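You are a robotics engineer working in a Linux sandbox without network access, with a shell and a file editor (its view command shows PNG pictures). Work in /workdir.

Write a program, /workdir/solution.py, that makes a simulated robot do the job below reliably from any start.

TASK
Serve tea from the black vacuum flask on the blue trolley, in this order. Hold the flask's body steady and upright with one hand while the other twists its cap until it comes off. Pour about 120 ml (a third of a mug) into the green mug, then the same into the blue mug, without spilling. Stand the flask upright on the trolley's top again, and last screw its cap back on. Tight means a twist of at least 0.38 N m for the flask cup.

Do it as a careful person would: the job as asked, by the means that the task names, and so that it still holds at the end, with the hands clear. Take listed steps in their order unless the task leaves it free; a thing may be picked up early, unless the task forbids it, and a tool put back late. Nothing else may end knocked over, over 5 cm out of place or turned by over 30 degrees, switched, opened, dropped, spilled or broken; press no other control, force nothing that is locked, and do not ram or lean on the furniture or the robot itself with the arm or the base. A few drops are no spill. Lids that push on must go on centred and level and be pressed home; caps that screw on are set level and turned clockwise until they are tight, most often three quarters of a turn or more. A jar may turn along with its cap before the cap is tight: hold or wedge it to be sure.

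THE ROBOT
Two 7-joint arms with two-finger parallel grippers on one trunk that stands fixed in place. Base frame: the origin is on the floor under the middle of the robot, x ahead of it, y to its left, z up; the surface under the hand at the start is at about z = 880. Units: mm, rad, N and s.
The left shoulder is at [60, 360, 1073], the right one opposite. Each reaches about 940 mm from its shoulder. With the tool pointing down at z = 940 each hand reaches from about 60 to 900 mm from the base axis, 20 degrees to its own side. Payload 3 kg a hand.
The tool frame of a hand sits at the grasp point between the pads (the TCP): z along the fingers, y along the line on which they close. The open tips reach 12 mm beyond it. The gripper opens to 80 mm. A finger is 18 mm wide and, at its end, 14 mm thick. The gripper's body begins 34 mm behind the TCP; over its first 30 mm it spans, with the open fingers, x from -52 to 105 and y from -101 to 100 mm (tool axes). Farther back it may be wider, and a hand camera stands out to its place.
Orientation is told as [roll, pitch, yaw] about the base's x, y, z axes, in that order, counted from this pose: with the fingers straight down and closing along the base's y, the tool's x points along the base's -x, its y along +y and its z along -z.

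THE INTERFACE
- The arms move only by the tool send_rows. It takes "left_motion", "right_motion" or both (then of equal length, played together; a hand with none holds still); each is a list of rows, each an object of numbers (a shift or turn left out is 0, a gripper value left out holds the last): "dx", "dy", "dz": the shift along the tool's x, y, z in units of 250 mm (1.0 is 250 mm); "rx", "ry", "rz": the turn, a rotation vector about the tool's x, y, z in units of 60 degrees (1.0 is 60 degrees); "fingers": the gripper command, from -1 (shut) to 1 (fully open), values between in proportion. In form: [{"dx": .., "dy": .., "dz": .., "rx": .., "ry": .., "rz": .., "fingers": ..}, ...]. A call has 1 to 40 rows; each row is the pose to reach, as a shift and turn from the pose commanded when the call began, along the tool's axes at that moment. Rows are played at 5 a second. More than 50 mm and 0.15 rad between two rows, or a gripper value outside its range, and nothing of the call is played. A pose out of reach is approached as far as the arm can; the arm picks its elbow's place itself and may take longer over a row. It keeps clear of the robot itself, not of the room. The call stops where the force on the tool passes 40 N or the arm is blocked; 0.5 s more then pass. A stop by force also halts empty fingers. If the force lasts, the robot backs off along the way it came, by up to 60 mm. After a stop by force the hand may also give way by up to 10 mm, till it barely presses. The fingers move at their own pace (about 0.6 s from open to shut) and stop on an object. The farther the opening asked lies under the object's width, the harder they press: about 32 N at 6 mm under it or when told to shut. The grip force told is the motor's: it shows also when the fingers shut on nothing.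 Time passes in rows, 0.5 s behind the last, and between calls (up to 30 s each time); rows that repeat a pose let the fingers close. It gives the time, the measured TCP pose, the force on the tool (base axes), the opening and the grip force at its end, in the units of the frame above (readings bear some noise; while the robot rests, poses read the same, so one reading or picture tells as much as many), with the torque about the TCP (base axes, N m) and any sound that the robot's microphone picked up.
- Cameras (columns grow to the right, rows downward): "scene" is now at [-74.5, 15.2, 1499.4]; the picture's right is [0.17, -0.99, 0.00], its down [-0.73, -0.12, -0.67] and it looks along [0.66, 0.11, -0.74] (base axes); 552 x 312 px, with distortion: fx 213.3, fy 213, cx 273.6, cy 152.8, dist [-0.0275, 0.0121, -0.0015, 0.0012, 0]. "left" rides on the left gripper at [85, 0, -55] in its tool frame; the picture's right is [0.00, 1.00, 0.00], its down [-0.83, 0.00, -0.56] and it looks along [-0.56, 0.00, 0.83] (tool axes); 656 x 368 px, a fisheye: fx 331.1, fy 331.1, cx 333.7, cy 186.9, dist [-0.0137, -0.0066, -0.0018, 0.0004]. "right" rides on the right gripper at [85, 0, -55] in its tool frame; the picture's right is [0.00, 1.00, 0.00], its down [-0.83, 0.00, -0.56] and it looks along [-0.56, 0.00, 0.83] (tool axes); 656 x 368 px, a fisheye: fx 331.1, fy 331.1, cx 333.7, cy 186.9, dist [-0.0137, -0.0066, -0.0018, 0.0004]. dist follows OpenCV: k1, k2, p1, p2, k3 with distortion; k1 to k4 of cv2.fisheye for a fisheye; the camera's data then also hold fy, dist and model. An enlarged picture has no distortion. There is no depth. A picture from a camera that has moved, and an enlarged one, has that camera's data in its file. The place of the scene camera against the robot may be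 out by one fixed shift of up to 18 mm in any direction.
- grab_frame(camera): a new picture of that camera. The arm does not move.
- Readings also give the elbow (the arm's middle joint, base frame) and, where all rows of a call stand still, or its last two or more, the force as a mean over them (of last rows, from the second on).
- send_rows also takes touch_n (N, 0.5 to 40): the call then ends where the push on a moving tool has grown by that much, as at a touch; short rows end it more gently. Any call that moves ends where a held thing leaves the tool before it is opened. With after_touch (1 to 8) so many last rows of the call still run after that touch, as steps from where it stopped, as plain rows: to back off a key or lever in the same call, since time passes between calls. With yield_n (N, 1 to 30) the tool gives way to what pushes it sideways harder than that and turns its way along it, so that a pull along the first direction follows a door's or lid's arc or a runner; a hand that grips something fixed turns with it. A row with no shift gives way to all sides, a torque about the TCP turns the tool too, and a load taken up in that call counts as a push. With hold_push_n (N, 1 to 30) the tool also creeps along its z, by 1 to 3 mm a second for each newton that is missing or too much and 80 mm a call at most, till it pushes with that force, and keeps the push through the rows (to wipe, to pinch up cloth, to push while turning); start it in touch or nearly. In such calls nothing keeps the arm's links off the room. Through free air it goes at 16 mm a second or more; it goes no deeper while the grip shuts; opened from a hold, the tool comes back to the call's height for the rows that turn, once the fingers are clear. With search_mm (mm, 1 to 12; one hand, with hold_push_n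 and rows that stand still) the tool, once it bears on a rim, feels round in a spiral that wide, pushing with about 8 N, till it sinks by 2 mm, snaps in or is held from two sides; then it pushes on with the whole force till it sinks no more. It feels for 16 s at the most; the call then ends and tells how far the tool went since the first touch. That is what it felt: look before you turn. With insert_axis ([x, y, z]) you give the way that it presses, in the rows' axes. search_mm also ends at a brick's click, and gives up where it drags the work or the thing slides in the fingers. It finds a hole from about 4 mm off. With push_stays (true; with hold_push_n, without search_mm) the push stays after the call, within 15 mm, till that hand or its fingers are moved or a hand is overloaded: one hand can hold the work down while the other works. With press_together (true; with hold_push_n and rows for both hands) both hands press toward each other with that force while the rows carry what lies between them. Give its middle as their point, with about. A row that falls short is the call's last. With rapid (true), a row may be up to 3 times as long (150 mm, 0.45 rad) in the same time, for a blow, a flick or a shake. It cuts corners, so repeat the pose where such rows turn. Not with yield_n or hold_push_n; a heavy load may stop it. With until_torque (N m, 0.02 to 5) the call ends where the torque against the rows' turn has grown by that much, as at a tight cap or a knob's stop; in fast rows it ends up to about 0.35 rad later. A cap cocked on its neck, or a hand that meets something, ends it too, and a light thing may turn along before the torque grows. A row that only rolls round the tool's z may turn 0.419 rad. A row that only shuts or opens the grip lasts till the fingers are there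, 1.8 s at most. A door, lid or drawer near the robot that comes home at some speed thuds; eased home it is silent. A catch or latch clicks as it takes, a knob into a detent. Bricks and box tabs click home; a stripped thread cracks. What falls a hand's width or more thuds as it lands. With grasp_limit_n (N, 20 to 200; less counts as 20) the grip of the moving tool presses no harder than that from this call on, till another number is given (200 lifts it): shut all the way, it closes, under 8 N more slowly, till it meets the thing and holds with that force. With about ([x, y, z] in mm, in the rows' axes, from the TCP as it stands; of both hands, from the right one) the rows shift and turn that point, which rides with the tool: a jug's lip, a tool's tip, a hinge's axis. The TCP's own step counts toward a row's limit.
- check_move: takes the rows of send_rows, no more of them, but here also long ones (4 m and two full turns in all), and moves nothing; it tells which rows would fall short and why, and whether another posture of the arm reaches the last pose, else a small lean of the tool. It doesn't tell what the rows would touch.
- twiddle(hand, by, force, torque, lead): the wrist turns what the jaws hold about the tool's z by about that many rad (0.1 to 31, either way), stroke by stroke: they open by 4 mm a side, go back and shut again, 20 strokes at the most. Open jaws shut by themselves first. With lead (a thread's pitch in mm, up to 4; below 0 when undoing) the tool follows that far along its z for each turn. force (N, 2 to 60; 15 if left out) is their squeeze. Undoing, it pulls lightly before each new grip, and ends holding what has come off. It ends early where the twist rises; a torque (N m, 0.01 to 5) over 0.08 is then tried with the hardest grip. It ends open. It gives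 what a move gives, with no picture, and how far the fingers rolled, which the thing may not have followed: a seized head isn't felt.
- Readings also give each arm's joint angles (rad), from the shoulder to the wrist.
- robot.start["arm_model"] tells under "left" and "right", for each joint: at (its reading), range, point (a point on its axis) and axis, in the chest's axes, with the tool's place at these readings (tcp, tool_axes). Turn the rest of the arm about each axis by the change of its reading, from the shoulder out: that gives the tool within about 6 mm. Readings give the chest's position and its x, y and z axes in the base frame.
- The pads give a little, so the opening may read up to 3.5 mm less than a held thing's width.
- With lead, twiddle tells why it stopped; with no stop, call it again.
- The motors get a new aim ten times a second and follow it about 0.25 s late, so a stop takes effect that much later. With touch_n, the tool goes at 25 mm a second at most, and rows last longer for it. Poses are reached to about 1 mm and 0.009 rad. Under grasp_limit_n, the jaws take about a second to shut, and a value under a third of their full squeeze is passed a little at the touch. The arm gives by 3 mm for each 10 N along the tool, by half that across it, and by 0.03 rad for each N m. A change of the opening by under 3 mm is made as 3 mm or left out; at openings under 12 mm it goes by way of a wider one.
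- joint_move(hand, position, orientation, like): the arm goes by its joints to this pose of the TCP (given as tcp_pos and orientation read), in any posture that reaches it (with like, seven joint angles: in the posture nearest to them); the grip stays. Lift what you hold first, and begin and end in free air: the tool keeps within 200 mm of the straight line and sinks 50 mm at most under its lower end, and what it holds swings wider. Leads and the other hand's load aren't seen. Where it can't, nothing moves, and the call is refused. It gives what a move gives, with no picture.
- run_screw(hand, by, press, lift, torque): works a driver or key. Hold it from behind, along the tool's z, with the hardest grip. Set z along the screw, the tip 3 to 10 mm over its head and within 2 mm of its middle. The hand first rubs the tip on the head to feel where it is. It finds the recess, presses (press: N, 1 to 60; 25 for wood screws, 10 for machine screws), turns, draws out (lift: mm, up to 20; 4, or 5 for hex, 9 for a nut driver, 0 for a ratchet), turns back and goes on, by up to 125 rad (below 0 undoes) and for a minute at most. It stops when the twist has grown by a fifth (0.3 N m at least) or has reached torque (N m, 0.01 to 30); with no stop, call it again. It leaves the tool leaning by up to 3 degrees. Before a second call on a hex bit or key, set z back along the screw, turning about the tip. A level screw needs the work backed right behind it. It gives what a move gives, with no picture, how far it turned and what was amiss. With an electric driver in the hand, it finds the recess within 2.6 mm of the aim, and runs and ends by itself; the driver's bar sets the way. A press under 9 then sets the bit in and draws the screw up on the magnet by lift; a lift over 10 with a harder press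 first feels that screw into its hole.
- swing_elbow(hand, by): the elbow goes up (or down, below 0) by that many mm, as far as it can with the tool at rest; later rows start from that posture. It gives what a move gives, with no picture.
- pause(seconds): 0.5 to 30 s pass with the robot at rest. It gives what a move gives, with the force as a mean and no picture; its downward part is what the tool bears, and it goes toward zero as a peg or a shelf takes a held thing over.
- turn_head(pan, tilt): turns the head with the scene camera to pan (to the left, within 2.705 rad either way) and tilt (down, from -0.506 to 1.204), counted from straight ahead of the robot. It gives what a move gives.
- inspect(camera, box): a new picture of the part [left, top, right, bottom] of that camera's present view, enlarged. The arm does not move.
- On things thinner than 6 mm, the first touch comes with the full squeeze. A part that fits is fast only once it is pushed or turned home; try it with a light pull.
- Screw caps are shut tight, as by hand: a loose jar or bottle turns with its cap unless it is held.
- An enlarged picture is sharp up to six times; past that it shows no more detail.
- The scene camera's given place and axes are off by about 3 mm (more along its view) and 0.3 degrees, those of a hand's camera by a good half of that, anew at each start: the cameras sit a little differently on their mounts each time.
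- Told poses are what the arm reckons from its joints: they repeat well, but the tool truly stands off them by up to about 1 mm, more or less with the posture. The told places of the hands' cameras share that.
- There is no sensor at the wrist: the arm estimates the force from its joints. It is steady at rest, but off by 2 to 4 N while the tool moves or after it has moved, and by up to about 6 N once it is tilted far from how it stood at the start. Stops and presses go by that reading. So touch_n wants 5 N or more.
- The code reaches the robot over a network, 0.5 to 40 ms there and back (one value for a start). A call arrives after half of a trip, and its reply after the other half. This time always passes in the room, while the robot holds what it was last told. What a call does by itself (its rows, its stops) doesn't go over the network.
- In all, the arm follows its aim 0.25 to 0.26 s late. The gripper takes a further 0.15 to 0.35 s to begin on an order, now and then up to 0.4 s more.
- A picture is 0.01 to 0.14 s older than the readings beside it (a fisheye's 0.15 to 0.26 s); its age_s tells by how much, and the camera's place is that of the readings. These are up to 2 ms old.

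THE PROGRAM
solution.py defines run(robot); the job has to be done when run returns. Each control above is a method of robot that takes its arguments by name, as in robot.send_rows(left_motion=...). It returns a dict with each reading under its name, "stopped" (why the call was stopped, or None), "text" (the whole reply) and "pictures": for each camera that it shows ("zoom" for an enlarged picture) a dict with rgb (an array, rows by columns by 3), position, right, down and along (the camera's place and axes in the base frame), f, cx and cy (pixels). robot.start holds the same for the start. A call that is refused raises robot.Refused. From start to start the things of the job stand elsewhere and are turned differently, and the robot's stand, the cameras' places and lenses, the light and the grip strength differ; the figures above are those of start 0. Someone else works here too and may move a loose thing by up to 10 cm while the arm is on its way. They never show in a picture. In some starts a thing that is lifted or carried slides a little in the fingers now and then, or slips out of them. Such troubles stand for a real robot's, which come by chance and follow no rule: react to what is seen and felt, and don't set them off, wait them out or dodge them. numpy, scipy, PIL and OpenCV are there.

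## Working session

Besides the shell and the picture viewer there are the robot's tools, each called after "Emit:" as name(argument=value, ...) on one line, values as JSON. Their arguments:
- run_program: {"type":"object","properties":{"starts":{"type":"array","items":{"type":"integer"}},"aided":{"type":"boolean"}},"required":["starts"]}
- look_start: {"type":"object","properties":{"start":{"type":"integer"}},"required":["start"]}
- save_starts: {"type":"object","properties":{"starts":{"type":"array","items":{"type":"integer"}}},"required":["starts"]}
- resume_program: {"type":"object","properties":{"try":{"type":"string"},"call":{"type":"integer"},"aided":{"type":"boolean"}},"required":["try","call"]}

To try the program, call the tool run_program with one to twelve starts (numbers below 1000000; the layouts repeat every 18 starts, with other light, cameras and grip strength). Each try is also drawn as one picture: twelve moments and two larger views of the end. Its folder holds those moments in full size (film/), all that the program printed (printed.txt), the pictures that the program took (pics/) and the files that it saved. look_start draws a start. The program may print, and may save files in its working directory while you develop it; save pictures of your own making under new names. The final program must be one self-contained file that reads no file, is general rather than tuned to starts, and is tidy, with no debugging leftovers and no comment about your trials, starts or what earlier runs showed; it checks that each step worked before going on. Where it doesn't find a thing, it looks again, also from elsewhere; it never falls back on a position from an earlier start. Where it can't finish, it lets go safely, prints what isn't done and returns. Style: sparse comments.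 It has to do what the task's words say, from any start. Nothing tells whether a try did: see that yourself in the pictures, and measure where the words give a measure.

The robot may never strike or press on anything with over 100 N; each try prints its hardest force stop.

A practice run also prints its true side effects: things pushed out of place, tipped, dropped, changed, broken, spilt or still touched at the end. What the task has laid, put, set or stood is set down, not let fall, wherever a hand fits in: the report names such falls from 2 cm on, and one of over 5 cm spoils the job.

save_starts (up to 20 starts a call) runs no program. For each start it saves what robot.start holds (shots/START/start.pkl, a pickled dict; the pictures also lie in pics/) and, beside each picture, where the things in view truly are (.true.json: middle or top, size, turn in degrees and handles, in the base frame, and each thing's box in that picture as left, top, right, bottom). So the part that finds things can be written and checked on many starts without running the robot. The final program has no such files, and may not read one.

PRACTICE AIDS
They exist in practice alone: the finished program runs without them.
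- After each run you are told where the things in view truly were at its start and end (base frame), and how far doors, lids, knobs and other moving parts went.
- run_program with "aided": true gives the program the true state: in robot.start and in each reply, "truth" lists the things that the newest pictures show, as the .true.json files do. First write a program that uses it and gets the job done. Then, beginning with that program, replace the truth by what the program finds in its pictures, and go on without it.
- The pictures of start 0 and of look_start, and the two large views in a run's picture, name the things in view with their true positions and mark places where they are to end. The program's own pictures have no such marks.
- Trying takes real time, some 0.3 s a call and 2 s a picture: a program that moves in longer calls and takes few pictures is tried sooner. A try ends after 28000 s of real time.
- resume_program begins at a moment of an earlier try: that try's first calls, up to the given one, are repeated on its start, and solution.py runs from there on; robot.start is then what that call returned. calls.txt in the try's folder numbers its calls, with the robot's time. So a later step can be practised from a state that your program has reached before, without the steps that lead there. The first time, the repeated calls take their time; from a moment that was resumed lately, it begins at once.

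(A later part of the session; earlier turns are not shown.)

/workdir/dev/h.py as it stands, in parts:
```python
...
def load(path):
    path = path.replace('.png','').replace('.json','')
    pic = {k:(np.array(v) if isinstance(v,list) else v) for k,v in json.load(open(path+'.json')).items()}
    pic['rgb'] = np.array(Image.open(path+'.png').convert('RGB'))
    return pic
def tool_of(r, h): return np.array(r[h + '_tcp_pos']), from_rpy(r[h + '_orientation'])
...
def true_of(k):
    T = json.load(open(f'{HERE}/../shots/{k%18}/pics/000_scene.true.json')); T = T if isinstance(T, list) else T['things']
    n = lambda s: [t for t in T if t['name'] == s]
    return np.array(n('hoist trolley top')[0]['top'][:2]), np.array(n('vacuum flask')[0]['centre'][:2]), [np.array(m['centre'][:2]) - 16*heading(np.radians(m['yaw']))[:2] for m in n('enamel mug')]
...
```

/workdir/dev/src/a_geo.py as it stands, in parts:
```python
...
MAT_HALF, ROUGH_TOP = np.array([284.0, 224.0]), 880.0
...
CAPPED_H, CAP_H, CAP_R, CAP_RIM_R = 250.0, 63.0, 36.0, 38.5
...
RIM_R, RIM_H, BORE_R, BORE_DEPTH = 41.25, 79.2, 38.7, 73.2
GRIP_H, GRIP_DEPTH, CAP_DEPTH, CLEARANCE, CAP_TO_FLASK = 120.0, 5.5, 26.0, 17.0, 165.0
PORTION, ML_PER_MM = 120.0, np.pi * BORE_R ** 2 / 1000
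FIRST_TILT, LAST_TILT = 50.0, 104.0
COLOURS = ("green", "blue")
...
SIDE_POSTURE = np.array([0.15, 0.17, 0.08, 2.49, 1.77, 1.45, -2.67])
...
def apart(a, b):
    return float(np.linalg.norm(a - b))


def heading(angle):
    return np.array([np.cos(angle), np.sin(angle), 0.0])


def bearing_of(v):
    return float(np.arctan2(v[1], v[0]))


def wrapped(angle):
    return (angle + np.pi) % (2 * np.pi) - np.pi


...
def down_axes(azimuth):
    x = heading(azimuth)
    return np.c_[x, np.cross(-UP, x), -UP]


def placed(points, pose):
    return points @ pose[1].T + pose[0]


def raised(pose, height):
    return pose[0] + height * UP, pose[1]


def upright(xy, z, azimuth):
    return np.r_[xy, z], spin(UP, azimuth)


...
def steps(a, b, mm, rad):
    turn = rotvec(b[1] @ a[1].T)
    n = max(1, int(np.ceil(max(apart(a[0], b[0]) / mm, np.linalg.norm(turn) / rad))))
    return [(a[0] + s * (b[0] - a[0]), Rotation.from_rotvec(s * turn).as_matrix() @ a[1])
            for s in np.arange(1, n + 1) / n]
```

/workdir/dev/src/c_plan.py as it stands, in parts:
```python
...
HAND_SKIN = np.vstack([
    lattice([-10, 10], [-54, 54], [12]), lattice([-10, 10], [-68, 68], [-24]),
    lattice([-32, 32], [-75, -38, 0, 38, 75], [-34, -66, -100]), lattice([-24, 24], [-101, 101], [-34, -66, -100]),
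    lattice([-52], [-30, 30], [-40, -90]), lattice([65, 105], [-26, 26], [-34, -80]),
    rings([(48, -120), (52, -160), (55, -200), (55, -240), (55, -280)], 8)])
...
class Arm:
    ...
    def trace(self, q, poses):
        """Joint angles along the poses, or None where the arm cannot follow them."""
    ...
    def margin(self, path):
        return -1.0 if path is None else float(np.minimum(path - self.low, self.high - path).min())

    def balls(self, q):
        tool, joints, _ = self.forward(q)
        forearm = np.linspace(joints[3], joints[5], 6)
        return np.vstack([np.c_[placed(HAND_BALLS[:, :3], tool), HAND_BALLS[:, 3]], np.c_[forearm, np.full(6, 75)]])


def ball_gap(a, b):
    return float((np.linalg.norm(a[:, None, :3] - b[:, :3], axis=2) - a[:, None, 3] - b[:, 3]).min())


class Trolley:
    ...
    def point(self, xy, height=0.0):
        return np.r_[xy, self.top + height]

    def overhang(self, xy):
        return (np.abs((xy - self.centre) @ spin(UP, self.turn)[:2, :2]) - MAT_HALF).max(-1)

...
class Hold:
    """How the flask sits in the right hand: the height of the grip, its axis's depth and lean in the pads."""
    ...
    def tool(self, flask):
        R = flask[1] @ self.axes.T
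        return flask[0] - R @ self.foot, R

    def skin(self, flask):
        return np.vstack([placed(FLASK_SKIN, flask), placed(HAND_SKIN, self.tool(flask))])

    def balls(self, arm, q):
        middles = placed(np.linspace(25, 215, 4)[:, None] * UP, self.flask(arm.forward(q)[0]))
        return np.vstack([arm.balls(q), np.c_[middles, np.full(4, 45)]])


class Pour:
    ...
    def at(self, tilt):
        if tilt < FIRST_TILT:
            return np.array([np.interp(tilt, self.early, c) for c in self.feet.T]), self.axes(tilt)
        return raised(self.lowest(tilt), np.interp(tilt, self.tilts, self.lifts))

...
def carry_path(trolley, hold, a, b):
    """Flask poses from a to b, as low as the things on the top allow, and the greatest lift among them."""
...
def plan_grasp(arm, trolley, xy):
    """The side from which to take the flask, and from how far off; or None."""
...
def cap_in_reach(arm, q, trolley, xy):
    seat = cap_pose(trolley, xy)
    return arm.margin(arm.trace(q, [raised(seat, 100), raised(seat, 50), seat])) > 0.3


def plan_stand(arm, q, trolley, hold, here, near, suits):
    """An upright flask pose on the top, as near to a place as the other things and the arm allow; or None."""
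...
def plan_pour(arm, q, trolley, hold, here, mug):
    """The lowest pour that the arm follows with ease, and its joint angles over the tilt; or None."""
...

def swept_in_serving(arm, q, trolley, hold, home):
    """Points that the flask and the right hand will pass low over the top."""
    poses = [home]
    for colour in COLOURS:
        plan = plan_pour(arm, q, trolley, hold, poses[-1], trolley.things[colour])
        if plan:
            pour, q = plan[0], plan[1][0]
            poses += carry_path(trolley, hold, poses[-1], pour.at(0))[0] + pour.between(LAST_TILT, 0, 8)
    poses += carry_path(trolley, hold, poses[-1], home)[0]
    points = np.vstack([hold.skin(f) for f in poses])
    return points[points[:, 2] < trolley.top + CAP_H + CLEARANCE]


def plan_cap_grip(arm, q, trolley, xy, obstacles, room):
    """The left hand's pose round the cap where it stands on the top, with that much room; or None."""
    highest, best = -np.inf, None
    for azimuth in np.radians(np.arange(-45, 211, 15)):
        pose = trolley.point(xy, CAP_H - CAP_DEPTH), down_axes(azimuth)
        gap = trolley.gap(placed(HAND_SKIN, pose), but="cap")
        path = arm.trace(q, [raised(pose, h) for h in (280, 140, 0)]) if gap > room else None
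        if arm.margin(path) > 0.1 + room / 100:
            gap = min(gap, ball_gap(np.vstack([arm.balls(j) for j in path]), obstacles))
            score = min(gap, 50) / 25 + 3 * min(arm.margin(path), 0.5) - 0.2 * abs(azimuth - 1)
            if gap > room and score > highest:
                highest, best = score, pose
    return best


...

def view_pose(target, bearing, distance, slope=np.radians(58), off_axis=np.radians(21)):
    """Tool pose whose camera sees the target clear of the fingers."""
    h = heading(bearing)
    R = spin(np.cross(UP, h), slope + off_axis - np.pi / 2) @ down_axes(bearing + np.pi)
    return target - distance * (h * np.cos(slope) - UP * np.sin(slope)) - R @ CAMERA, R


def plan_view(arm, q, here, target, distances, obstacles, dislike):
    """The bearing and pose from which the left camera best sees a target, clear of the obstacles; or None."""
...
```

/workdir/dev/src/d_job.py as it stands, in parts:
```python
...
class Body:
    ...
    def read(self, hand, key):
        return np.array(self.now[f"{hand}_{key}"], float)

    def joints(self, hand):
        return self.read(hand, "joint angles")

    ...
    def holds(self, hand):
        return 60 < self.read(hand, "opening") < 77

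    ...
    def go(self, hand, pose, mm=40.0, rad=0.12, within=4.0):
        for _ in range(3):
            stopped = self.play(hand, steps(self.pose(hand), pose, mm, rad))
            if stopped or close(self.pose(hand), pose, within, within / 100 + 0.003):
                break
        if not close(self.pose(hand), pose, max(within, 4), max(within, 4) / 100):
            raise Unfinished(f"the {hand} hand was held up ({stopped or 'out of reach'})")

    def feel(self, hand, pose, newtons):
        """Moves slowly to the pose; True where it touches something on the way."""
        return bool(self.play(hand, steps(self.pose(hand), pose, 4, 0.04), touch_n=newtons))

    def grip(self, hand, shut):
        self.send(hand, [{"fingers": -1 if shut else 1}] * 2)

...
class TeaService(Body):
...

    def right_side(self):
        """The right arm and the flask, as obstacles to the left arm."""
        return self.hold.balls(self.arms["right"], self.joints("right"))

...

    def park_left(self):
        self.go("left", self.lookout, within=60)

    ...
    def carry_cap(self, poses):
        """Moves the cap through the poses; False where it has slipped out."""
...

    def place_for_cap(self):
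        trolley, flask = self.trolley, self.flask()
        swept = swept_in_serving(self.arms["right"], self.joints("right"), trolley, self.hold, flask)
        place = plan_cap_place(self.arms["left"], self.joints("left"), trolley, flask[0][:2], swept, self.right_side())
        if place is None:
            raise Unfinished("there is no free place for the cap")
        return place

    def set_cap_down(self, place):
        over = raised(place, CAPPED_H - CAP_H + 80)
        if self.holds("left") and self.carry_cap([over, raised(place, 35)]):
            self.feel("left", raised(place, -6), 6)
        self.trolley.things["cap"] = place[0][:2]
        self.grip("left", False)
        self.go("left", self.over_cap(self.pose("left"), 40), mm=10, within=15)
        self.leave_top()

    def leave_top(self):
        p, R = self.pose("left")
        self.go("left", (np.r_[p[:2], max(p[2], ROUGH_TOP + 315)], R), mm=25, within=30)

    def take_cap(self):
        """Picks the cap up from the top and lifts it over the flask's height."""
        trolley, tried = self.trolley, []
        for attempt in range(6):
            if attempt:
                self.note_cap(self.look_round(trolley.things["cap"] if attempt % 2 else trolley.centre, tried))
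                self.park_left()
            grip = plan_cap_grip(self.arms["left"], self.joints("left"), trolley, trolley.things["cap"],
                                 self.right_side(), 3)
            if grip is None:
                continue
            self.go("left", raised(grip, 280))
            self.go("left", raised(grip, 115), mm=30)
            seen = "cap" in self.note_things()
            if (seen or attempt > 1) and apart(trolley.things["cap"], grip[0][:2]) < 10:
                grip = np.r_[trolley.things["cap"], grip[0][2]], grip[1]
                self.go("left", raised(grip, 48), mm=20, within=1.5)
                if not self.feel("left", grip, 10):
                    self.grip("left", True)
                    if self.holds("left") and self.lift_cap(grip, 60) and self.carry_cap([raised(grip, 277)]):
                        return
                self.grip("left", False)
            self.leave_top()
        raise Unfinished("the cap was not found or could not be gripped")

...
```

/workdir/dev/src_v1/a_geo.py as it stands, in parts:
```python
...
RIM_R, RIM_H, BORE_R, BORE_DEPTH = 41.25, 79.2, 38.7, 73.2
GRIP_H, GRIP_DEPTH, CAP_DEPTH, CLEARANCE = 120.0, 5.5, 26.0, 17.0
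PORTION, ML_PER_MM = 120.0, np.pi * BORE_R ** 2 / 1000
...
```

View /workdir/dev/o.png

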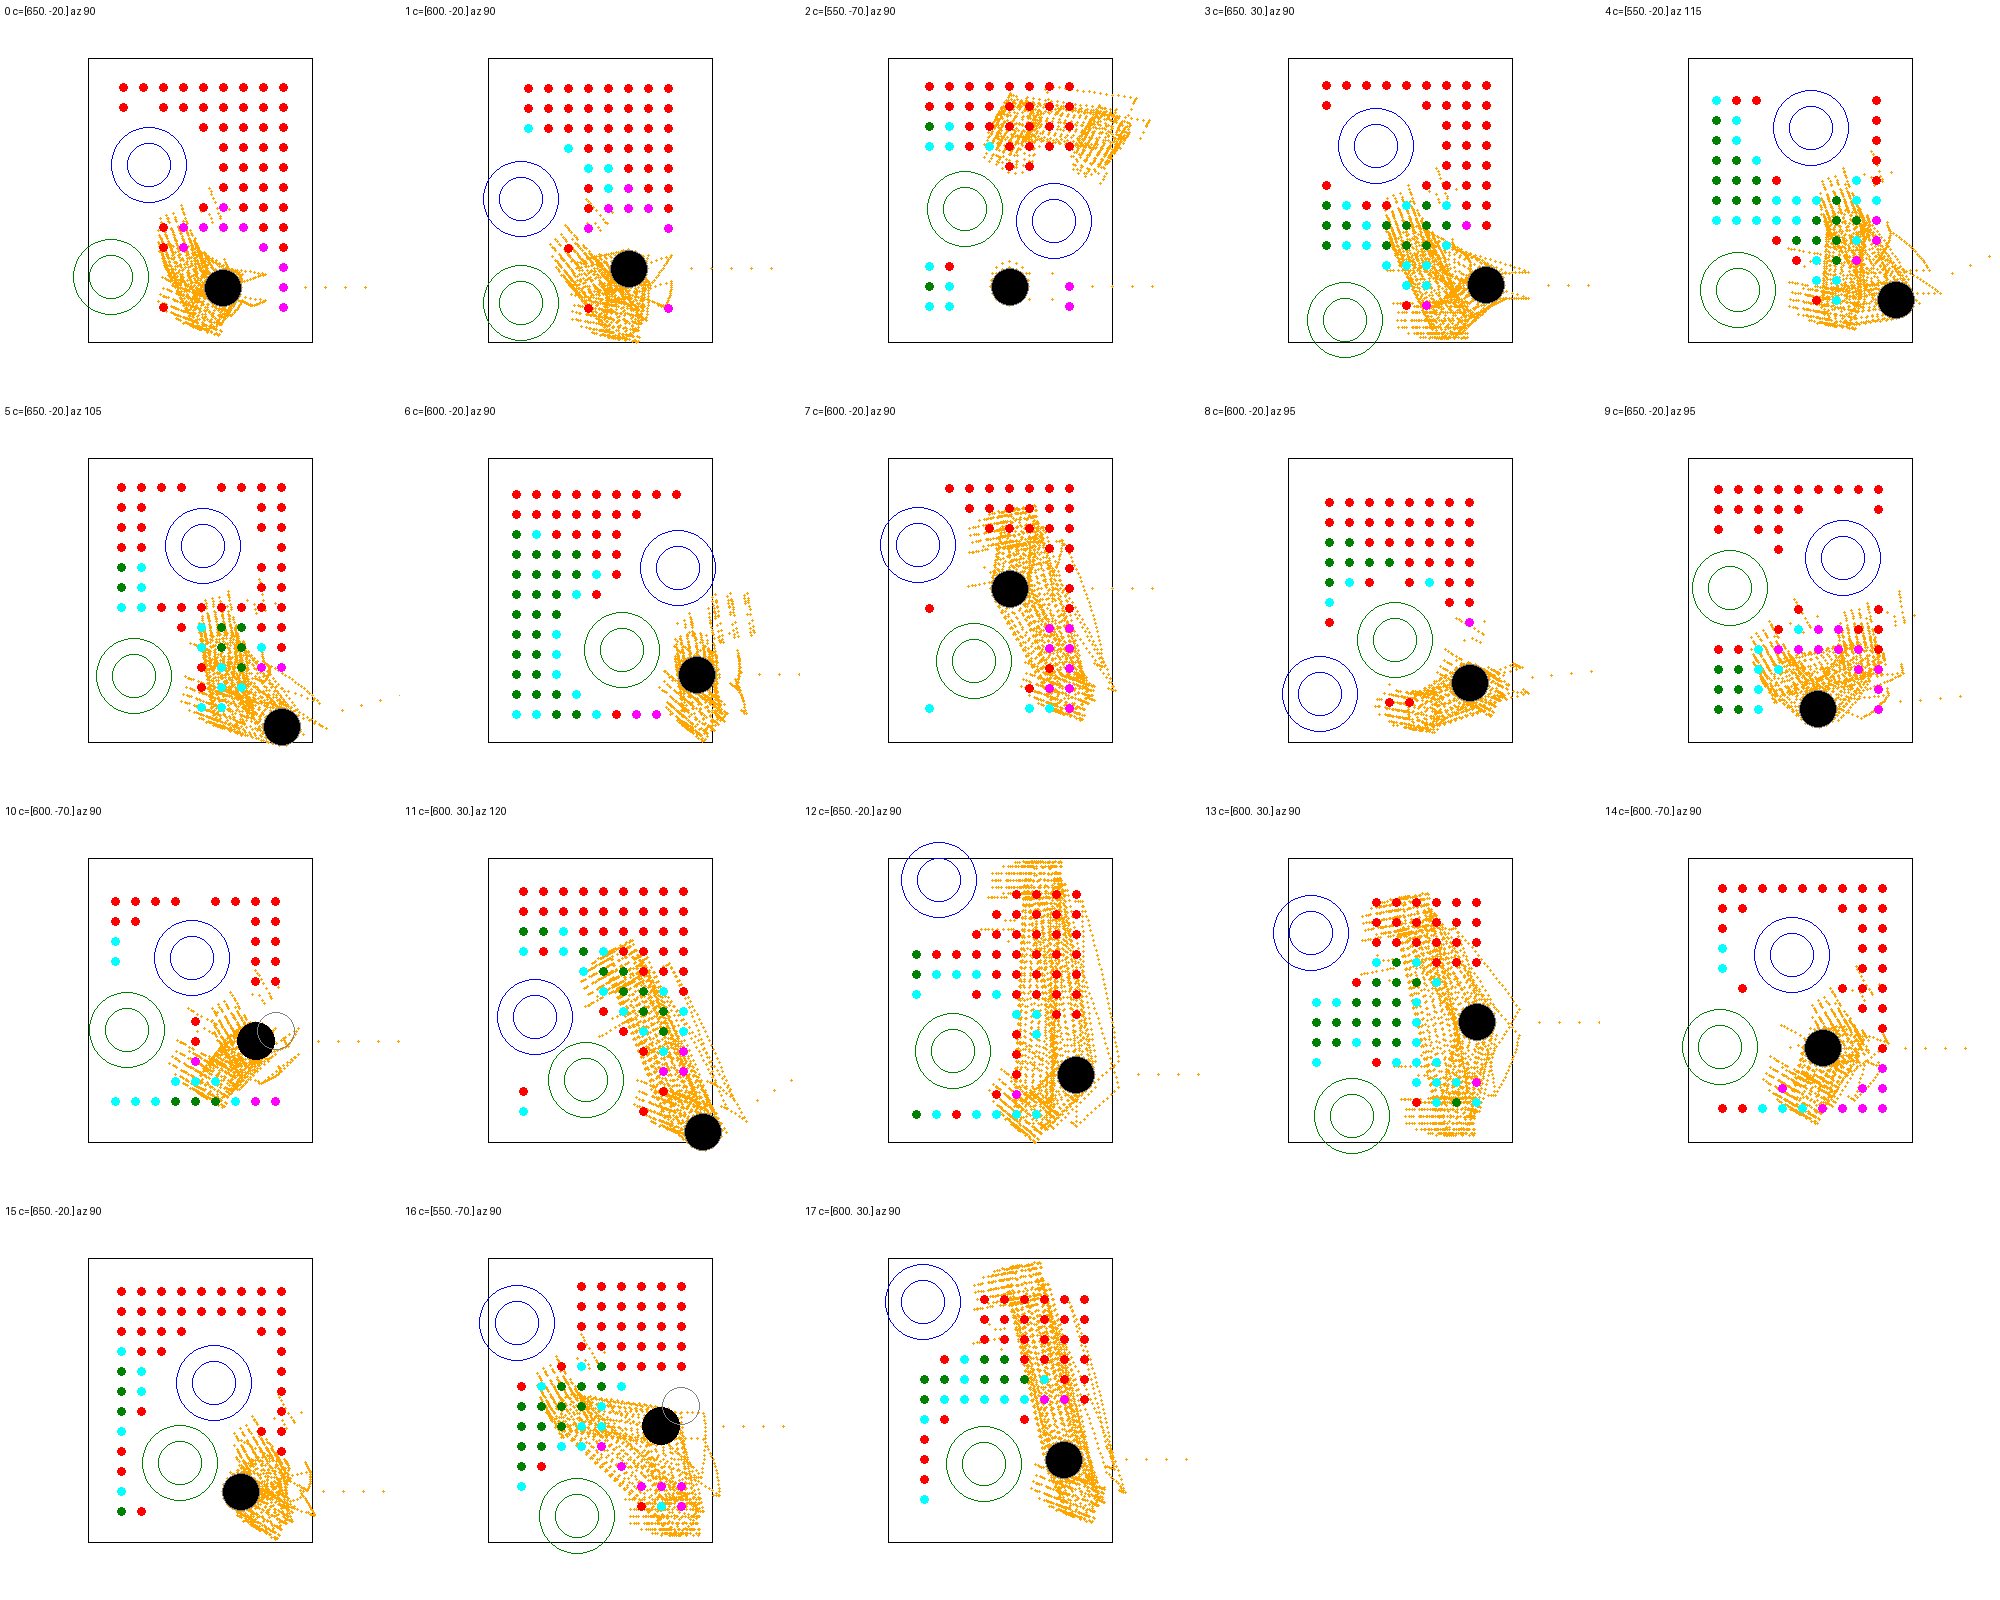

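```bash
cd /workdir/dev; python3 - <<'EOF'
import re
def sub(path, old, new, n=1):
    s = open(path).read(); assert s.count(old) >= 1, (path, old); 
    if n == 1: assert s.count(old) == 1, (path, old, s.count(old))
    open(path, 'w').write(s.replace(old, new))
sub('src/a_geo.py', "GRIP_H, GRIP_DEPTH, CAP_DEPTH, CLEARANCE, CAP_TO_FLASK = 120.0, 5.5, 26.0, 17.0, 165.0", "GRIP_H, GRIP_DEPTH, CAP_DEPTH, CLEARANCE = 120.0, 5.5, 26.0, 17.0")
s = open('src/c_plan.py').read()
a = s.index('def plan_cap_grip'); b = s.index('def view_pose')
s = s[:a] + '''def aloft(trolley, pose):
    """A pose of the left hand that passes over the flask, a little nearer to its shoulder."""
    return trolley.point(pose[0][:2] + [-60, 35], 305), pose[1]


def leaves_room(trolley, cap, obstacles):
    return ball_gap(np.r_[trolley.point(cap, 130), 85][None], obstacles) > 0


def plan_cap_grip(arm, q, trolley, xy, obstacles, room):
    """The left hand's pose round the cap where it stands on the top, with that much room; or None."""
    highest, best = -np.inf, None
    for azimuth in np.radians(np.arange(-45, 211, 15)):
        pose = trolley.point(xy, CAP_H - CAP_DEPTH), down_axes(azimuth)
        gap = trolley.gap(placed(HAND_SKIN, pose), but="cap")
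        path = arm.trace(q, [aloft(trolley, pose), raised(pose, 115), pose]) if gap > room else None
        if arm.margin(path) > 0.1 + room / 100:
            gap = min(gap, ball_gap(np.vstack([arm.balls(j) for j in path]), obstacles))
            score = min(gap, 50) / 25 + 3 * min(arm.margin(path), 0.5) - 0.2 * abs(azimuth - 1)
            if gap > room and score > highest:
                highest, best = score, pose
    return best


def plan_cap_place(arm, q, trolley, flask, swept, obstacles):
    """The left hand's pose for setting the cap down: near the flask, out of its way, far from the edges; or None."""
    places = trolley.places(flask, 20, 50)
    in_the_way = np.maximum(0, 70 - KDTree(swept[:, :2]).query(places)[0])
    costs = np.linalg.norm(places - flask, axis=1) + 8 * in_the_way + 1.5 * np.maximum(0, 110 + trolley.overhang(places))
    for xy in places[np.argsort(costs)]:
        if leaves_room(trolley, xy, obstacles) and trolley.gap(trolley.point(xy)[None]) > CAP_RIM_R + 10:
            pose = plan_cap_grip(arm, q, trolley, xy, obstacles, 12)
            if pose:
                return pose
    return None


''' + s[b:]
open('src/c_plan.py', 'w').write(s)
EOF
cat > t20.py <<'EOF'
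from h import *
rng = np.random.default_rng(int(sys.argv[1]) if len(sys.argv) > 1 else 0)
def survey(tr): return view_pose(tr.point(tr.centre - [45, 0], 40), -np.pi/2, 540, 1.08, 0.47)
for k in range(18):
    s = pickle.load(open(f'../shots/{k}/start.pkl', 'rb')); c, f, ms = true_of(k)
    Ra, La = Arm(s, 'right'), Arm(s, 'left')
    tr = Trolley(c, 0.); tr.top = 883.
    things = [f] + ms
    if len(sys.argv) > 1:
        while True:
            i = rng.integers(3); new = things[i] + rng.uniform(50, 100)*heading(rng.uniform(0, 7))[:2]
            if tr.overhang(new) < -45 and all(apart(new, t) > 125 for j, t in enumerate(things) if j != i): things[i] = new; break
    f = things[0]; tr.things = dict(zip(COLOURS, things[1:]))
    t = time.time(); g = plan_grasp(Ra, tr, f); out = f'{k} {f.round()} '
    if g is None: print(out, 'NO GRASP'); continue
    az, so = g; here = upright(f, 883, az); hold = Hold(); tool = hold.tool(here)
    q = Ra.trace(SIDE_POSTURE, [tool])[-1]
    ql = La.trace(np.array(s['left_joint angles']), steps(tool_of(s, 'left'), survey(tr), 70, 0.3))[-1]
    suits = lambda xy: ('cap' not in tr.things or leaves_room(tr, tr.things['cap'], hold.balls(Ra, q) + np.r_[np.r_[xy, 883] - here[0], 0])) and cap_in_reach(La, ql, tr, xy)
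    out += f'az {np.degrees(az):.0f} '
    if not suits(f):
        here = plan_stand(Ra, q, tr, hold, here, f, suits); out += f'-> {here[0][:2]} '; q = Ra.trace(q, [hold.tool(here)])[-1]
    home = here[0][:2]; t1 = time.time()
    sw = swept_in_serving(Ra, q, tr, hold, here); cp = plan_cap_place(La, ql, tr, home, sw, hold.balls(Ra, q))
    if cp is None: out += f'NO CAP PLACE {time.time() - t1:.1f}s '
    else:
        tr.things['cap'] = cp[0][:2]
        out += f'CAP d {apart(cp[0][:2], home):.0f} sw {KDTree(sw[:, :2]).query(cp[0][:2])[0]:.0f} edge {-tr.overhang(cp[0][:2]):.0f} az {np.degrees(bearing_of(cp[1][:, 0])):.0f} {time.time() - t1:.1f}s '
    for n in COLOURS:
        r = plan_pour(Ra, q, tr, hold, here, tr.things[n])
        if r is None: out += '| NO POUR'; continue
        P, path = r
        obs = np.vstack([hold.balls(Ra, j) for j in path[6:]])
        def dislike(b, eye):
            aside = abs(wrapped(b - P.bearing - np.pi)); return 0.6*abs(aside - 0.7) + 10*(aside > 1.8)
        v = plan_view(La, ql, survey(tr), tr.point(tr.things[n], 60), (360, 420, 480), obs, dislike)
        out += f'| {np.degrees([P.bearing, P.hand_side])} lift {P.lifts[4:8].mean():.0f} up {carry_path(tr, hold, here, P.at(0))[1]:.0f} view {v and round(np.degrees(wrapped(v[0] - P.bearing - np.pi)))} '
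        here = P.at(0); q = path[0]
    spot = plan_stand(Ra, q, tr, hold, here, home, suits)
    q = Ra.trace(q, steps(hold.tool(here), hold.tool(spot), 60, 0.25))[-1]
    if cp: out += f' pick {plan_cap_grip(La, ql, tr, cp[0][:2], hold.balls(Ra, q), 0) is not None}'
    print(out, '| end', spot and ((spot[0][:2] - home).round(), round(np.degrees(bearing_of(spot[1][:, 0])))), f'{time.time() - t:.1f}s')
EOF
nproc; (python3 t20.py > /tmp/a.txt &  python3 t20.py 1 > /tmp/b.txt & python3 t20.py 2 > /tmp/c.txt; wait); cat /tmp/a.txt; echo; cat /tmp/b.txt; echo; cat /tmp/c.txt
```

```text
2
0 [475. -66.] az 90 CAP d 221 sw 51 edge 158 az 30 9.5s | [70. 45.] lift 9 up 17 view 40 | [20. 45.] lift 9 up 0 view 60  pick True | end (array([0., 0.]), 90) 11.4s
1 [463. -77.] az 90 CAP d 180 sw 75 edge 167 az 30 2.5s | [80. 45.] lift 9 up 17 view 40 | [40. 45.] lift 9 up 0 view 40  pick True | end (array([0., 0.]), 90) 5.1s
2 [377. -89.] az 90 CAP d 140 sw 102 edge 103 az 120 2.2s | [150. -30.] lift 9 up 92 view -40 | [150. -30.] lift 9 up 0 view -40  pick True | end (array([-40.,   0.]), 90) 4.7s
3 [ 480. -142.] az 90 CAP d 272 sw 68 edge 136 az -15 1.8s | [90. 45.] lift 9 up 17 view 40 | [20. 45.] lift 9 up 0 view 80  pick True | end (array([ 0., 20.]), 90) 4.4s
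4 [ 350. -212.] az 115 CAP d 284 sw 69 edge 196 az -165 2.9s | [80. 45.] lift 9 up 17 view 40 | [20. 45.] lift 9 up 0 view 60  pick True | end (array([ 0., 40.]), 90) 6.0s
5 [ 396. -183.] az 105 CAP d 368 sw 104 edge 127 az 120 2.0s | [70. 45.] lift 9 up 17 view 40 | [10. 45.] lift 9 up 0 view 100  pick True | end (array([40.,  0.]), 90) 5.1s
6 [ 451. -213.] az 90 CAP d 280 sw 208 edge 135 az 105 1.3s | [50. 60.] lift 9 up 17 view 40 | [10. 75.] lift 9 up 0 view 90  pick True | end (array([-40.,  40.]), 90) 4.7s
7 [623. -39.] az 90 CAP d 300 sw 209 edge 63 az 135 4.8s | [70. 45.] lift 9 up 17 view 40 | [100. -45.] lift 9 up 0 view -30  pick True | end (array([0., 0.]), 90) 8.7s
8 [ 435. -159.] az 95 CAP d 204 sw 72 edge 125 az -15 1.5s | [60. 45.] lift 9 up 17 view 40 | [80. 30.] lift 10 up 0 view -30  pick True | end (array([0., 0.]), 90) 2.9s
9 [432. -56.] az 95 CAP d 160 sw 71 edge 66 az 75 0.9s | [30. 45.] lift 9 up 17 view 40 | [10. 45.] lift 9 up 0 view 100  pick True | end (array([0., 0.]), 90) 2.4s
10 [ 538. -221.] az 90 -> [ 518. -181.] CAP d 251 sw 81 edge 82 az -165 1.2s | [60. 45.] lift 9 up 17 view 40 | [30. 45.] lift 9 up 0 view 50  pick True | end (array([0., 0.]), 90) 2.6s
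11 [ 337. -176.] az 120 CAP d 469 sw 76 edge 130 az -15 2.5s | [70. 45.] lift 9 up 17 view 40 | [120. -45.] lift 9 up 0 view -40  pick True | end (array([40., 40.]), 90) 5.7s
12 [ 501. -172.] az 90 CAP d 269 sw 87 edge 176 az -15 2.7s | [50. 45.] lift 9 up 17 view 40 | [ 90. -45.] lift 9 up 0 view 70  pick True | end (array([0., 0.]), 90) 5.7s
13 [ 556. -123.] az 90 CAP d 200 sw 79 edge 177 az 30 2.1s | [90. 45.] lift 9 up 17 view 40 | [100. -45.] lift 9 up 0 view 40  pick True | end (array([0., 0.]), 90) 4.4s
14 [ 504. -115.] az 90 CAP d 283 sw 195 edge 69 az 90 1.5s | [60. 45.] lift 9 up 17 view 40 | [30. 45.] lift 9 up 0 view 50  pick True | end (array([0., 0.]), 90) 3.1s
15 [ 467. -102.] az 90 CAP d 283 sw 205 edge 106 az 75 1.2s | [60. 45.] lift 9 up 17 view 40 | [30. 45.] lift 9 up 0 view 50  pick True | end (array([  0., -20.]), 90) 2.9s
16 [ 538. -232.] az 90 -> [ 498. -192.] CAP d 152 sw 54 edge 162 az 60 5.4s | [90. 45.] lift 9 up 17 view 40 | [30. 45.] lift 9 up 0 view 40  pick True | end (array([0., 0.]), 90) 7.4s
17 [481. -98.] az 90 CAP d 198 sw 69 edge 212 az 0 1.5s | [70. 45.] lift 9 up 17 view 40 | [100. -45.] lift 9 up 0 view 40  pick True | end (array([0., 0.]), 90) 3.4s

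0 [475. -66.] az 90 CAP d 180 sw 68 edge 178 az 45 1.8s | [70. 45.] lift 9 up 17 view 40 | [30. 45.] lift 9 up 0 view 40  pick True | end (array([0., 0.]), 90) 3.5s
1 [463. -77.] az 90 CAP d 220 sw 81 edge 167 az 60 1.9s | [60. 45.] lift 9 up 17 view 40 | [50. 45.] lift 9 up 0 view 40  pick True | end (array([0., 0.]), 90) 4.3s
2 [323. -71.] az 95 CAP d 146 sw 106 edge 85 az 105 2.2s | [150. -30.] lift 9 up 89 view -40 | [150. -30.] lift 9 up 0 view -40  pick True | end (array([20.,  0.]), 90) 5.4s
3 [ 480. -142.] az 90 CAP d 216 sw 76 edge 216 az 15 2.8s | [90. 45.] lift 9 up 17 view 40 | [ 90. -45.] lift 9 up 0 view 50  pick True | end (array([ 0., 20.]), 90) 5.7s
4 [ 322. -140.] az 125 CAP d 256 sw 72 edge 184 az 105 2.2s | [80. 45.] lift 9 up 17 view 40 | [20. 45.] lift 9 up 0 view 60  pick True | end (array([0., 0.]), 100) 5.0s
5 [ 396. -183.] az 105 CAP d 220 sw 70 edge 61 az 30 3.9s | [70. 45.] lift 9 up 17 view 40 | [10. 45.] lift 9 up 0 view 120  pick True | end (array([40.,  0.]), 90) 8.0s
6 [ 451. -213.] az 90 CAP d 280 sw 208 edge 135 az 105 1.0s | [50. 60.] lift 9 up 17 view 40 | [20. 45.] lift 9 up 0 view 100  pick True | end (array([-40.,  40.]), 90) 3.0s
7 [623. -39.] az 90 CAP d 198 sw 77 edge 103 az 75 2.1s | [130.  30.] lift 9 up 17 view -40 | [40. 45.] lift 9 up 0 view 40  pick True | end (array([0., 0.]), 90) 5.8s
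8 [ 435. -159.] az 95 CAP d 297 sw 155 edge 169 az -15 3.9s | [50. 45.] lift 9 up 17 view 40 | [80. 45.] lift 9 up 0 view 40  pick True | end (array([0., 0.]), 90) 7.1s
9 [432. -56.] az 95 CAP d 144 sw 73 edge 140 az 45 1.1s | [30. 30.] lift 9 up 17 view 50 | [10. 45.] lift 9 up 0 view 100  pick True | end (array([0., 0.]), 90) 2.7s
10 [ 538. -221.] az 90 -> [ 518. -181.] CAP d 197 sw 78 edge 122 az -165 0.9s | [60. 30.] lift 9 up 17 view 40 | [30. 45.] lift 9 up 0 view 50  pick True | end (array([0., 0.]), 90) 2.3s
11 [ 337. -176.] az 120 CAP d 190 sw 82 edge 81 az -165 1.7s | [60. 45.] lift 9 up 17 view 40 | [140. -30.] lift 9 up 74 view -40  pick True | end (array([40., 40.]), 90) 3.8s
12 [ 501. -172.] az 90 CAP d 241 sw 78 edge 216 az -15 2.2s | [60. 45.] lift 9 up 17 view 40 | [ 90. -45.] lift 9 up 0 view 70  pick True | end (array([0., 0.]), 90) 5.9s
13 [ 556. -123.] az 90 CAP d 171 sw 66 edge 131 az 60 2.1s | [90. 45.] lift 9 up 17 view 40 | [30. 45.] lift 9 up 0 view 50  pick True | end (array([0., 0.]), 90) 4.0s
14 [ 504. -115.] az 90 CAP d 255 sw 127 edge 89 az 120 1.2s | [60. 45.] lift 9 up 17 view 40 | [10. 45.] lift 9 up 0 view 100  pick True | end (array([0., 0.]), 90) 3.7s
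15 [ 428. -161.] az 100 CAP d 280 sw 188 edge 62 az 135 1.8s | [60. 45.] lift 9 up 17 view 40 | [30. 45.] lift 9 up 0 view 50  pick True | end (array([0., 0.]), 90) 4.8s
16 [ 538. -232.] az 90 -> [ 498. -192.] CAP d 152 sw 70 edge 162 az 60 1.7s | [90. 45.] lift 9 up 17 view 40 | [20. 45.] lift 9 up 0 view 90  pick True | end (array([0., 0.]), 90) 4.0s
17 [ 572. -106.] az 90 CAP d 171 sw 74 edge 200 az 30 1.7s | [70. 45.] lift 9 up 17 view 40 | [100. -45.] lift 9 up 0 view 40  pick True | end (array([0., 0.]), 90) 3.7s

0 [475. -66.] az 90 CAP d 180 sw 15 edge 178 az 0 11.4s | [70. 45.] lift 9 up 17 view 40 | [110. -45.] lift 9 up 63 view 40  pick True | end (array([0., 0.]), 90) 15.3s
1 [ 436. -125.] az 95 CAP d 181 sw 72 edge 139 az 45 2.0s | [80. 45.] lift 9 up 17 view 40 | [40. 45.] lift 9 up 0 view 40  pick True | end (array([0., 0.]), 90) 4.7s
2 [377. -89.] az 100 CAP d 140 sw 103 edge 103 az 120 1.8s | [60. 30.] lift 14 up 17 view 40 | [30. 75.] lift 9 up 0 view 40  pick True | end (array([0., 0.]), 90) 4.4s
3 [ 480. -142.] az 90 CAP d 242 sw 74 edge 176 az 30 2.6s | [90. 45.] lift 9 up 17 view 40 | [20. 45.] lift 9 up 0 view 80  pick True | end (array([ 0., 20.]), 90) 5.7s
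4 [ 350. -212.] az 115 CAP d 256 sw 82 edge 192 az 150 2.4s | [80. 45.] lift 9 up 17 view 40 | [20. 45.] lift 9 up 0 view 80  pick True | end (array([ 0., 40.]), 90) 5.1s
5 [ 396. -183.] az 105 CAP d 220 sw 81 edge 61 az 30 3.1s | [70. 45.] lift 9 up 17 view 40 | [10. 45.] lift 9 up 0 view 100  pick True | end (array([40.,  0.]), 90) 8.1sTraceback (most recent call last):
  File "/workdir/dev/t20.py", line 40, in <module>
    q = Ra.trace(q, steps(hold.tool(here), hold.tool(spot), 60, 0.25))[-1]
                                           ~~~~~~~~~^^^^^^
  File "<string>", line 120, in tool
TypeError: 'NoneType' object is not subscriptable
```

```bash
cd /workdir/dev; python3 - <<'EOF'
s = open('t20.py').read()
s = s.replace("    q = Ra.trace(q, steps(hold.tool(here), hold.tool(spot), 60, 0.25))[-1]\n", "    if spot is None: print(out, 'NO STAND', tr.things, home, c); pickle.dump((k, tr.things, home, here, q, ql), open('/tmp/case.pkl', 'wb')); continue\n    q = Ra.trace(q, steps(hold.tool(here), hold.tool(spot), 60, 0.25))[-1]\n")
open('t20.py', 'w').write(s)
EOF
(python3 t20.py 2 > /tmp/a.txt &  python3 t20.py 3 > /tmp/b.txt; wait); tail -12 /tmp/a.txt; echo; cat /tmp/b.txt
```

```text
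6 [ 451. -213.] az 90 CAP d 189 sw 97 edge 191 az 0 0.7s | [130. -15.] lift 12 up 17 view -40 | [10. 75.] lift 9 up 0 view 90  NO STAND {'green': array([407.65, -57.29]), 'blue': array([ 663.71, -175.58]), 'cap': array([551., -53.])} [ 451. -213.] [600. -20.]
7 [623. -39.] az 90 CAP d 300 sw 209 edge 63 az 135 2.8s | [70. 45.] lift 9 up 17 view 40 | [40. 45.] lift 9 up 0 view 40  pick True | end (array([0., 0.]), 90) 5.3s
8 [ 435. -159.] az 95 CAP d 204 sw 74 edge 125 az 60 1.7s | [60. 45.] lift 9 up 17 view 40 | [80. 30.] lift 9 up 0 view -30  pick True | end (array([0., 0.]), 90) 4.1s
9 [432. -56.] az 95 CAP d 180 sw 67 edge 66 az 60 1.2s | [20. 45.] lift 9 up 17 view 60 | [10. 45.] lift 9 up 0 view 100  pick True | end (array([0., 0.]), 90) 3.9s
10 [ 538. -221.] az 90 -> [ 518. -181.] CAP d 234 sw 74 edge 115 az -165 1.5s | [50. 30.] lift 9 up 17 view 40 | [30. 45.] lift 9 up 0 view 50  pick True | end (array([0., 0.]), 90) 3.2s
11 [ 337. -176.] az 120 CAP d 253 sw 71 edge 98 az 0 2.5s | [70. 45.] lift 9 up 17 view 40 | [160. -45.] lift 9 up 74 view -40  pick True | end (array([40., 40.]), 90) 5.3s
12 [ 501. -172.] az 90 CAP d 226 sw 75 edge 216 az -30 1.5s | [50. 45.] lift 9 up 17 view 40 | [ 90. -45.] lift 9 up 0 view 70  pick True | end (array([0., 0.]), 90) 3.3s
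13 [ 611. -115.] az 90 -> [ 591.09 -115.27] CAP d 190 sw 69 edge 189 az -30 1.4s | [90. 45.] lift 9 up 17 view 40 | [100. -45.] lift 9 up 0 view 40  pick True | end (array([0., 0.]), 90) 3.9s
14 [ 504. -115.] az 90 CAP d 288 sw 210 edge 109 az 45 1.7s | [60. 45.] lift 9 up 17 view 40 | [40. 45.] lift 9 up 0 view 40  pick True | end (array([0., 0.]), 90) 3.5s
15 [ 467. -102.] az 90 CAP d 256 sw 189 edge 146 az 45 1.0s | [60. 45.] lift 9 up 17 view 40 | [20. 60.] lift 9 up 0 view 60  pick True | end (array([-20.,   0.]), 90) 2.5s
16 [ 538. -232.] az 90 -> [ 498. -192.] CAP d 152 sw 69 edge 162 az 60 1.4s | [130.  30.] lift 9 up 17 view -40 | [20. 45.] lift 9 up 0 view 50  pick True | end (array([0., 0.]), 90) 3.4s
17 [481. -98.] az 90 CAP d 161 sw 80 edge 212 az 15 1.2s | [130.  30.] lift 9 up 17 view -40 | [ 90. -45.] lift 9 up 0 view 40  pick True | end (array([20.,  0.]), 90) 3.2s

0 [475. -66.] az 90 CAP d 172 sw 9 edge 170 az 180 7.6s | [70. 45.] lift 9 up 17 view 40 | [ 90. -45.] lift 9 up 0 view 40  pick True | end (array([0., 0.]), 90) 9.9s
1 [526. -29.] az 90 CAP d 190 sw 107 edge 173 az -15 2.2s | [80. 45.] lift 9 up 17 view 40 | [40. 45.] lift 9 up 0 view 40  pick True | end (array([0., 0.]), 90) 3.9s
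2 [409. -22.] az 85 CAP d 144 sw 107 edge 56 az 105 2.5s | [150. -30.] lift 9 up 94 view -40 | [150. -30.] lift 9 up 0 view -40  pick True | end (array([ -80., -100.]), 100) 5.1s
3 [ 480. -142.] az 90 CAP d 180 sw 60 edge 52 az 45 3.4s | [70. 45.] lift 9 up 17 view 40 | [20. 45.] lift 9 up 0 view 80  pick False | end (array([ 0., 20.]), 90) 6.0s
4 [ 350. -212.] az 115 CAP d 328 sw 109 edge 156 az 15 1.5s | [80. 45.] lift 9 up 17 view 40 | [20. 45.] lift 9 up 0 view 60  pick True | end (array([ 0., 40.]), 90) 4.2s
5 [ 396. -183.] az 105 CAP d 326 sw 83 edge 167 az 0 1.3s | [70. 45.] lift 9 up 17 view 40 | [10. 45.] lift 9 up 0 view 100  pick True | end (array([40.,  0.]), 90) 3.0s
6 [ 451. -213.] az 90 CAP d 280 sw 208 edge 135 az 105 1.2s | [50. 60.] lift 9 up 17 view 40 | [40. 45.] lift 9 up 0 view 40  pick True | end (array([-40.,  40.]), 90) 2.8s
7 [689. -42.] az 90 -> [648.64 -41.71] CAP d 333 sw 210 edge 53 az 135 1.7s | [70. 45.] lift 9 up 17 view 40 | [100. -45.] lift 9 up 0 view -30  pick True | end (array([0., 0.]), 90) 4.2s
8 [ 435. -159.] az 95 CAP d 288 sw 116 edge 123 az 75 1.2s | [40. 60.] lift 9 up 17 view 40 | [80. 45.] lift 9 up 0 view 40  pick True | end (array([0., 0.]), 90) 2.7s
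9 [432. -56.] az 95 CAP d 165 sw 69 edge 100 az 45 0.8s | [20. 45.] lift 9 up 17 view 50 | [10. 45.] lift 9 up 0 view 100  pick True | end (array([0., 0.]), 90) 2.3s
10 [ 538. -221.] az 90 -> [ 518. -181.] CAP d 200 sw 74 edge 82 az -165 1.4s | [60. 45.] lift 9 up 17 view 40 | [30. 45.] lift 9 up 0 view 50  pick True | end (array([0., 0.]), 90) 3.1s
11 [ 337. -176.] az 120 CAP d 330 sw 189 edge 101 az 150 1.0s | [130. -30.] lift 9 up 17 view -40 | [140. -45.] lift 9 up 0 view -40  pick True | end (array([40., 40.]), 90) 2.6s
12 [ 501. -172.] az 90 CAP d 256 sw 71 edge 216 az 0 2.7s | [50. 45.] lift 9 up 17 view 40 | [ 90. -45.] lift 9 up 0 view 70  pick True | end (array([0., 0.]), 90) 5.3s
13 [ 556. -123.] az 90 CAP d 171 sw 79 edge 131 az 60 2.0s | [90. 45.] lift 9 up 17 view 40 | [20. 45.] lift 9 up 0 view 70  pick True | end (array([0., 0.]), 90) 4.0s
14 [ 504. -115.] az 90 CAP d 189 sw 74 edge 88 az 180 0.9s | [50. 45.] lift 9 up 17 view 40 | [30. 45.] lift 9 up 0 view 50  pick True | end (array([0., 0.]), 90) 3.5s
15 [ 467. -102.] az 90 CAP d 256 sw 189 edge 146 az 45 1.9s | [60. 45.] lift 9 up 17 view 40 | [10. 45.] lift 9 up 0 view 100  pick True | end (array([  0., -20.]), 90) 4.8s
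16 [ 615. -219.] az 90 -> [ 535.29 -159.18] CAP d 242 sw 67 edge 93 az 30 5.2s | [90. 45.] lift 9 up 17 view 40 | [30. 45.] lift 9 up 0 view 40  pick True | end (array([0., 0.]), 90) 8.0s
17 [481. -98.] az 90 CAP d 241 sw 70 edge 172 az -15 2.9s | [60. 45.] lift 9 up 17 view 40 | [100. -45.] lift 9 up 0 view 40  pick True | end (array([0., 0.]), 90) 5.6s
```

```bash
cd /workdir/dev; cat > ed.py <<'EOF'
def sub(path, old, new):
    path = '/workdir/dev/src/' + path
    s = open(path).read(); assert s.count(old) == 1, (path, old, s.count(old))
    open(path, 'w').write(s.replace(old, new))
def between(path, a, b, new):
    path = '/workdir/dev/src/' + path
    s = open(path).read(); assert s.count(a) == 1, (a, s.count(a)); i = s.index(a); j = s.index(b, i + 1)
    open(path, 'w').write(s[:i] + new + s[j:])
EOF
python3 - <<'EOF'
from ed import *
between('c_plan.py', 'def swept_in_serving', 'def aloft', '''def swept_in_serving(arm, q, trolley, hold, first, last):
    """Points that the flask and the right hand will pass low over the top."""
    poses = [first]
    for colour in COLOURS:
        plan = plan_pour(arm, q, trolley, hold, poses[-1], trolley.things[colour])
        if plan:
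            pour, q = plan[0], plan[1][0]
            poses += carry_path(trolley, hold, poses[-1], pour.at(0))[0] + pour.between(LAST_TILT, 0, 8)
    poses += carry_path(trolley, hold, poses[-1], last)[0]
    points = np.vstack([hold.skin(f) for f in poses])
    return points[points[:, 2] < trolley.top + CAP_H + CLEARANCE]


''')
sub('c_plan.py', '''    in_the_way = np.maximum(0, 70 - KDTree(swept[:, :2]).query(places)[0])
    costs = np.linalg.norm(places - flask, axis=1) + 8 * in_the_way + 1.5 * np.maximum(0, 110 + trolley.overhang(places))
''', '''    costs = (np.linalg.norm(places - flask, axis=1) + 1.5 * np.maximum(0, 110 + trolley.overhang(places))
             + 8 * np.maximum(0, 70 - KDTree(swept[:, :2]).query(places)[0]))
''')
between('d_job.py', '    def right_side(self)', '    def park_left', '''    def right_side(self, xy=None):
        """The right arm and the flask as obstacles to the left arm: as they are, or with the flask stood at xy."""
        shift = np.zeros(3) if xy is None else self.trolley.point(xy) - self.flask()[0]
        return self.hold.balls(self.arms["right"], self.joints("right")) + np.r_[shift, 0]

    def suits_flask(self, xy):
        cap = self.trolley.things.get("cap")
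        return ((cap is None or leaves_room(self.trolley, cap, self.right_side(xy)))
                and cap_in_reach(self.arms["left"], self.joints("left"), self.trolley, xy))

''')
between('d_job.py', '    def place_for_cap', '    def take_cap', '''    def place_for_cap(self):
        trolley, arm, q, flask = self.trolley, self.arms["right"], self.joints("right"), self.flask()
        last = plan_stand(arm, q, trolley, self.hold, flask, self.home, self.suits_flask) or flask
        self.home = last[0][:2]
        return plan_cap_place(self.arms["left"], self.joints("left"), trolley, flask[0][:2],
                              swept_in_serving(arm, q, trolley, self.hold, flask, last),
                              np.vstack([self.right_side(), self.right_side(self.home)]))

    def set_cap_down(self, place):
        if self.holds("left") and self.carry_cap([aloft(self.trolley, place), raised(place, 115), raised(place, 30)]):
            self.feel("left", raised(place, -6), 6)
        self.trolley.things["cap"] = place[0][:2]
        self.leave_top()

    def leave_top(self):
        self.grip("left", False)
        p, R = self.pose("left")
        self.go("left", (np.r_[p[:2], max(p[2] + 45, ROUGH_TOP + 150)], R), mm=12, within=40)
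        if self.trolley and p[2] < self.trolley.top + 150:
            self.go("left", aloft(self.trolley, (p, R)), within=40)

''')
EOF
grep -n "leave_top\|set_cap_down\|place_for_cap" src/d_job.py
```

```text
374:        place = self.place_for_cap()
381:        self.set_cap_down(place)
417:    def place_for_cap(self):
425:    def set_cap_down(self, place):
429:        self.leave_top()
431:    def leave_top(self):
460:            self.leave_top()
609:            self.leave_top()
610:            self.set_cap_down(self.place_for_cap())
613:        self.leave_top()
```

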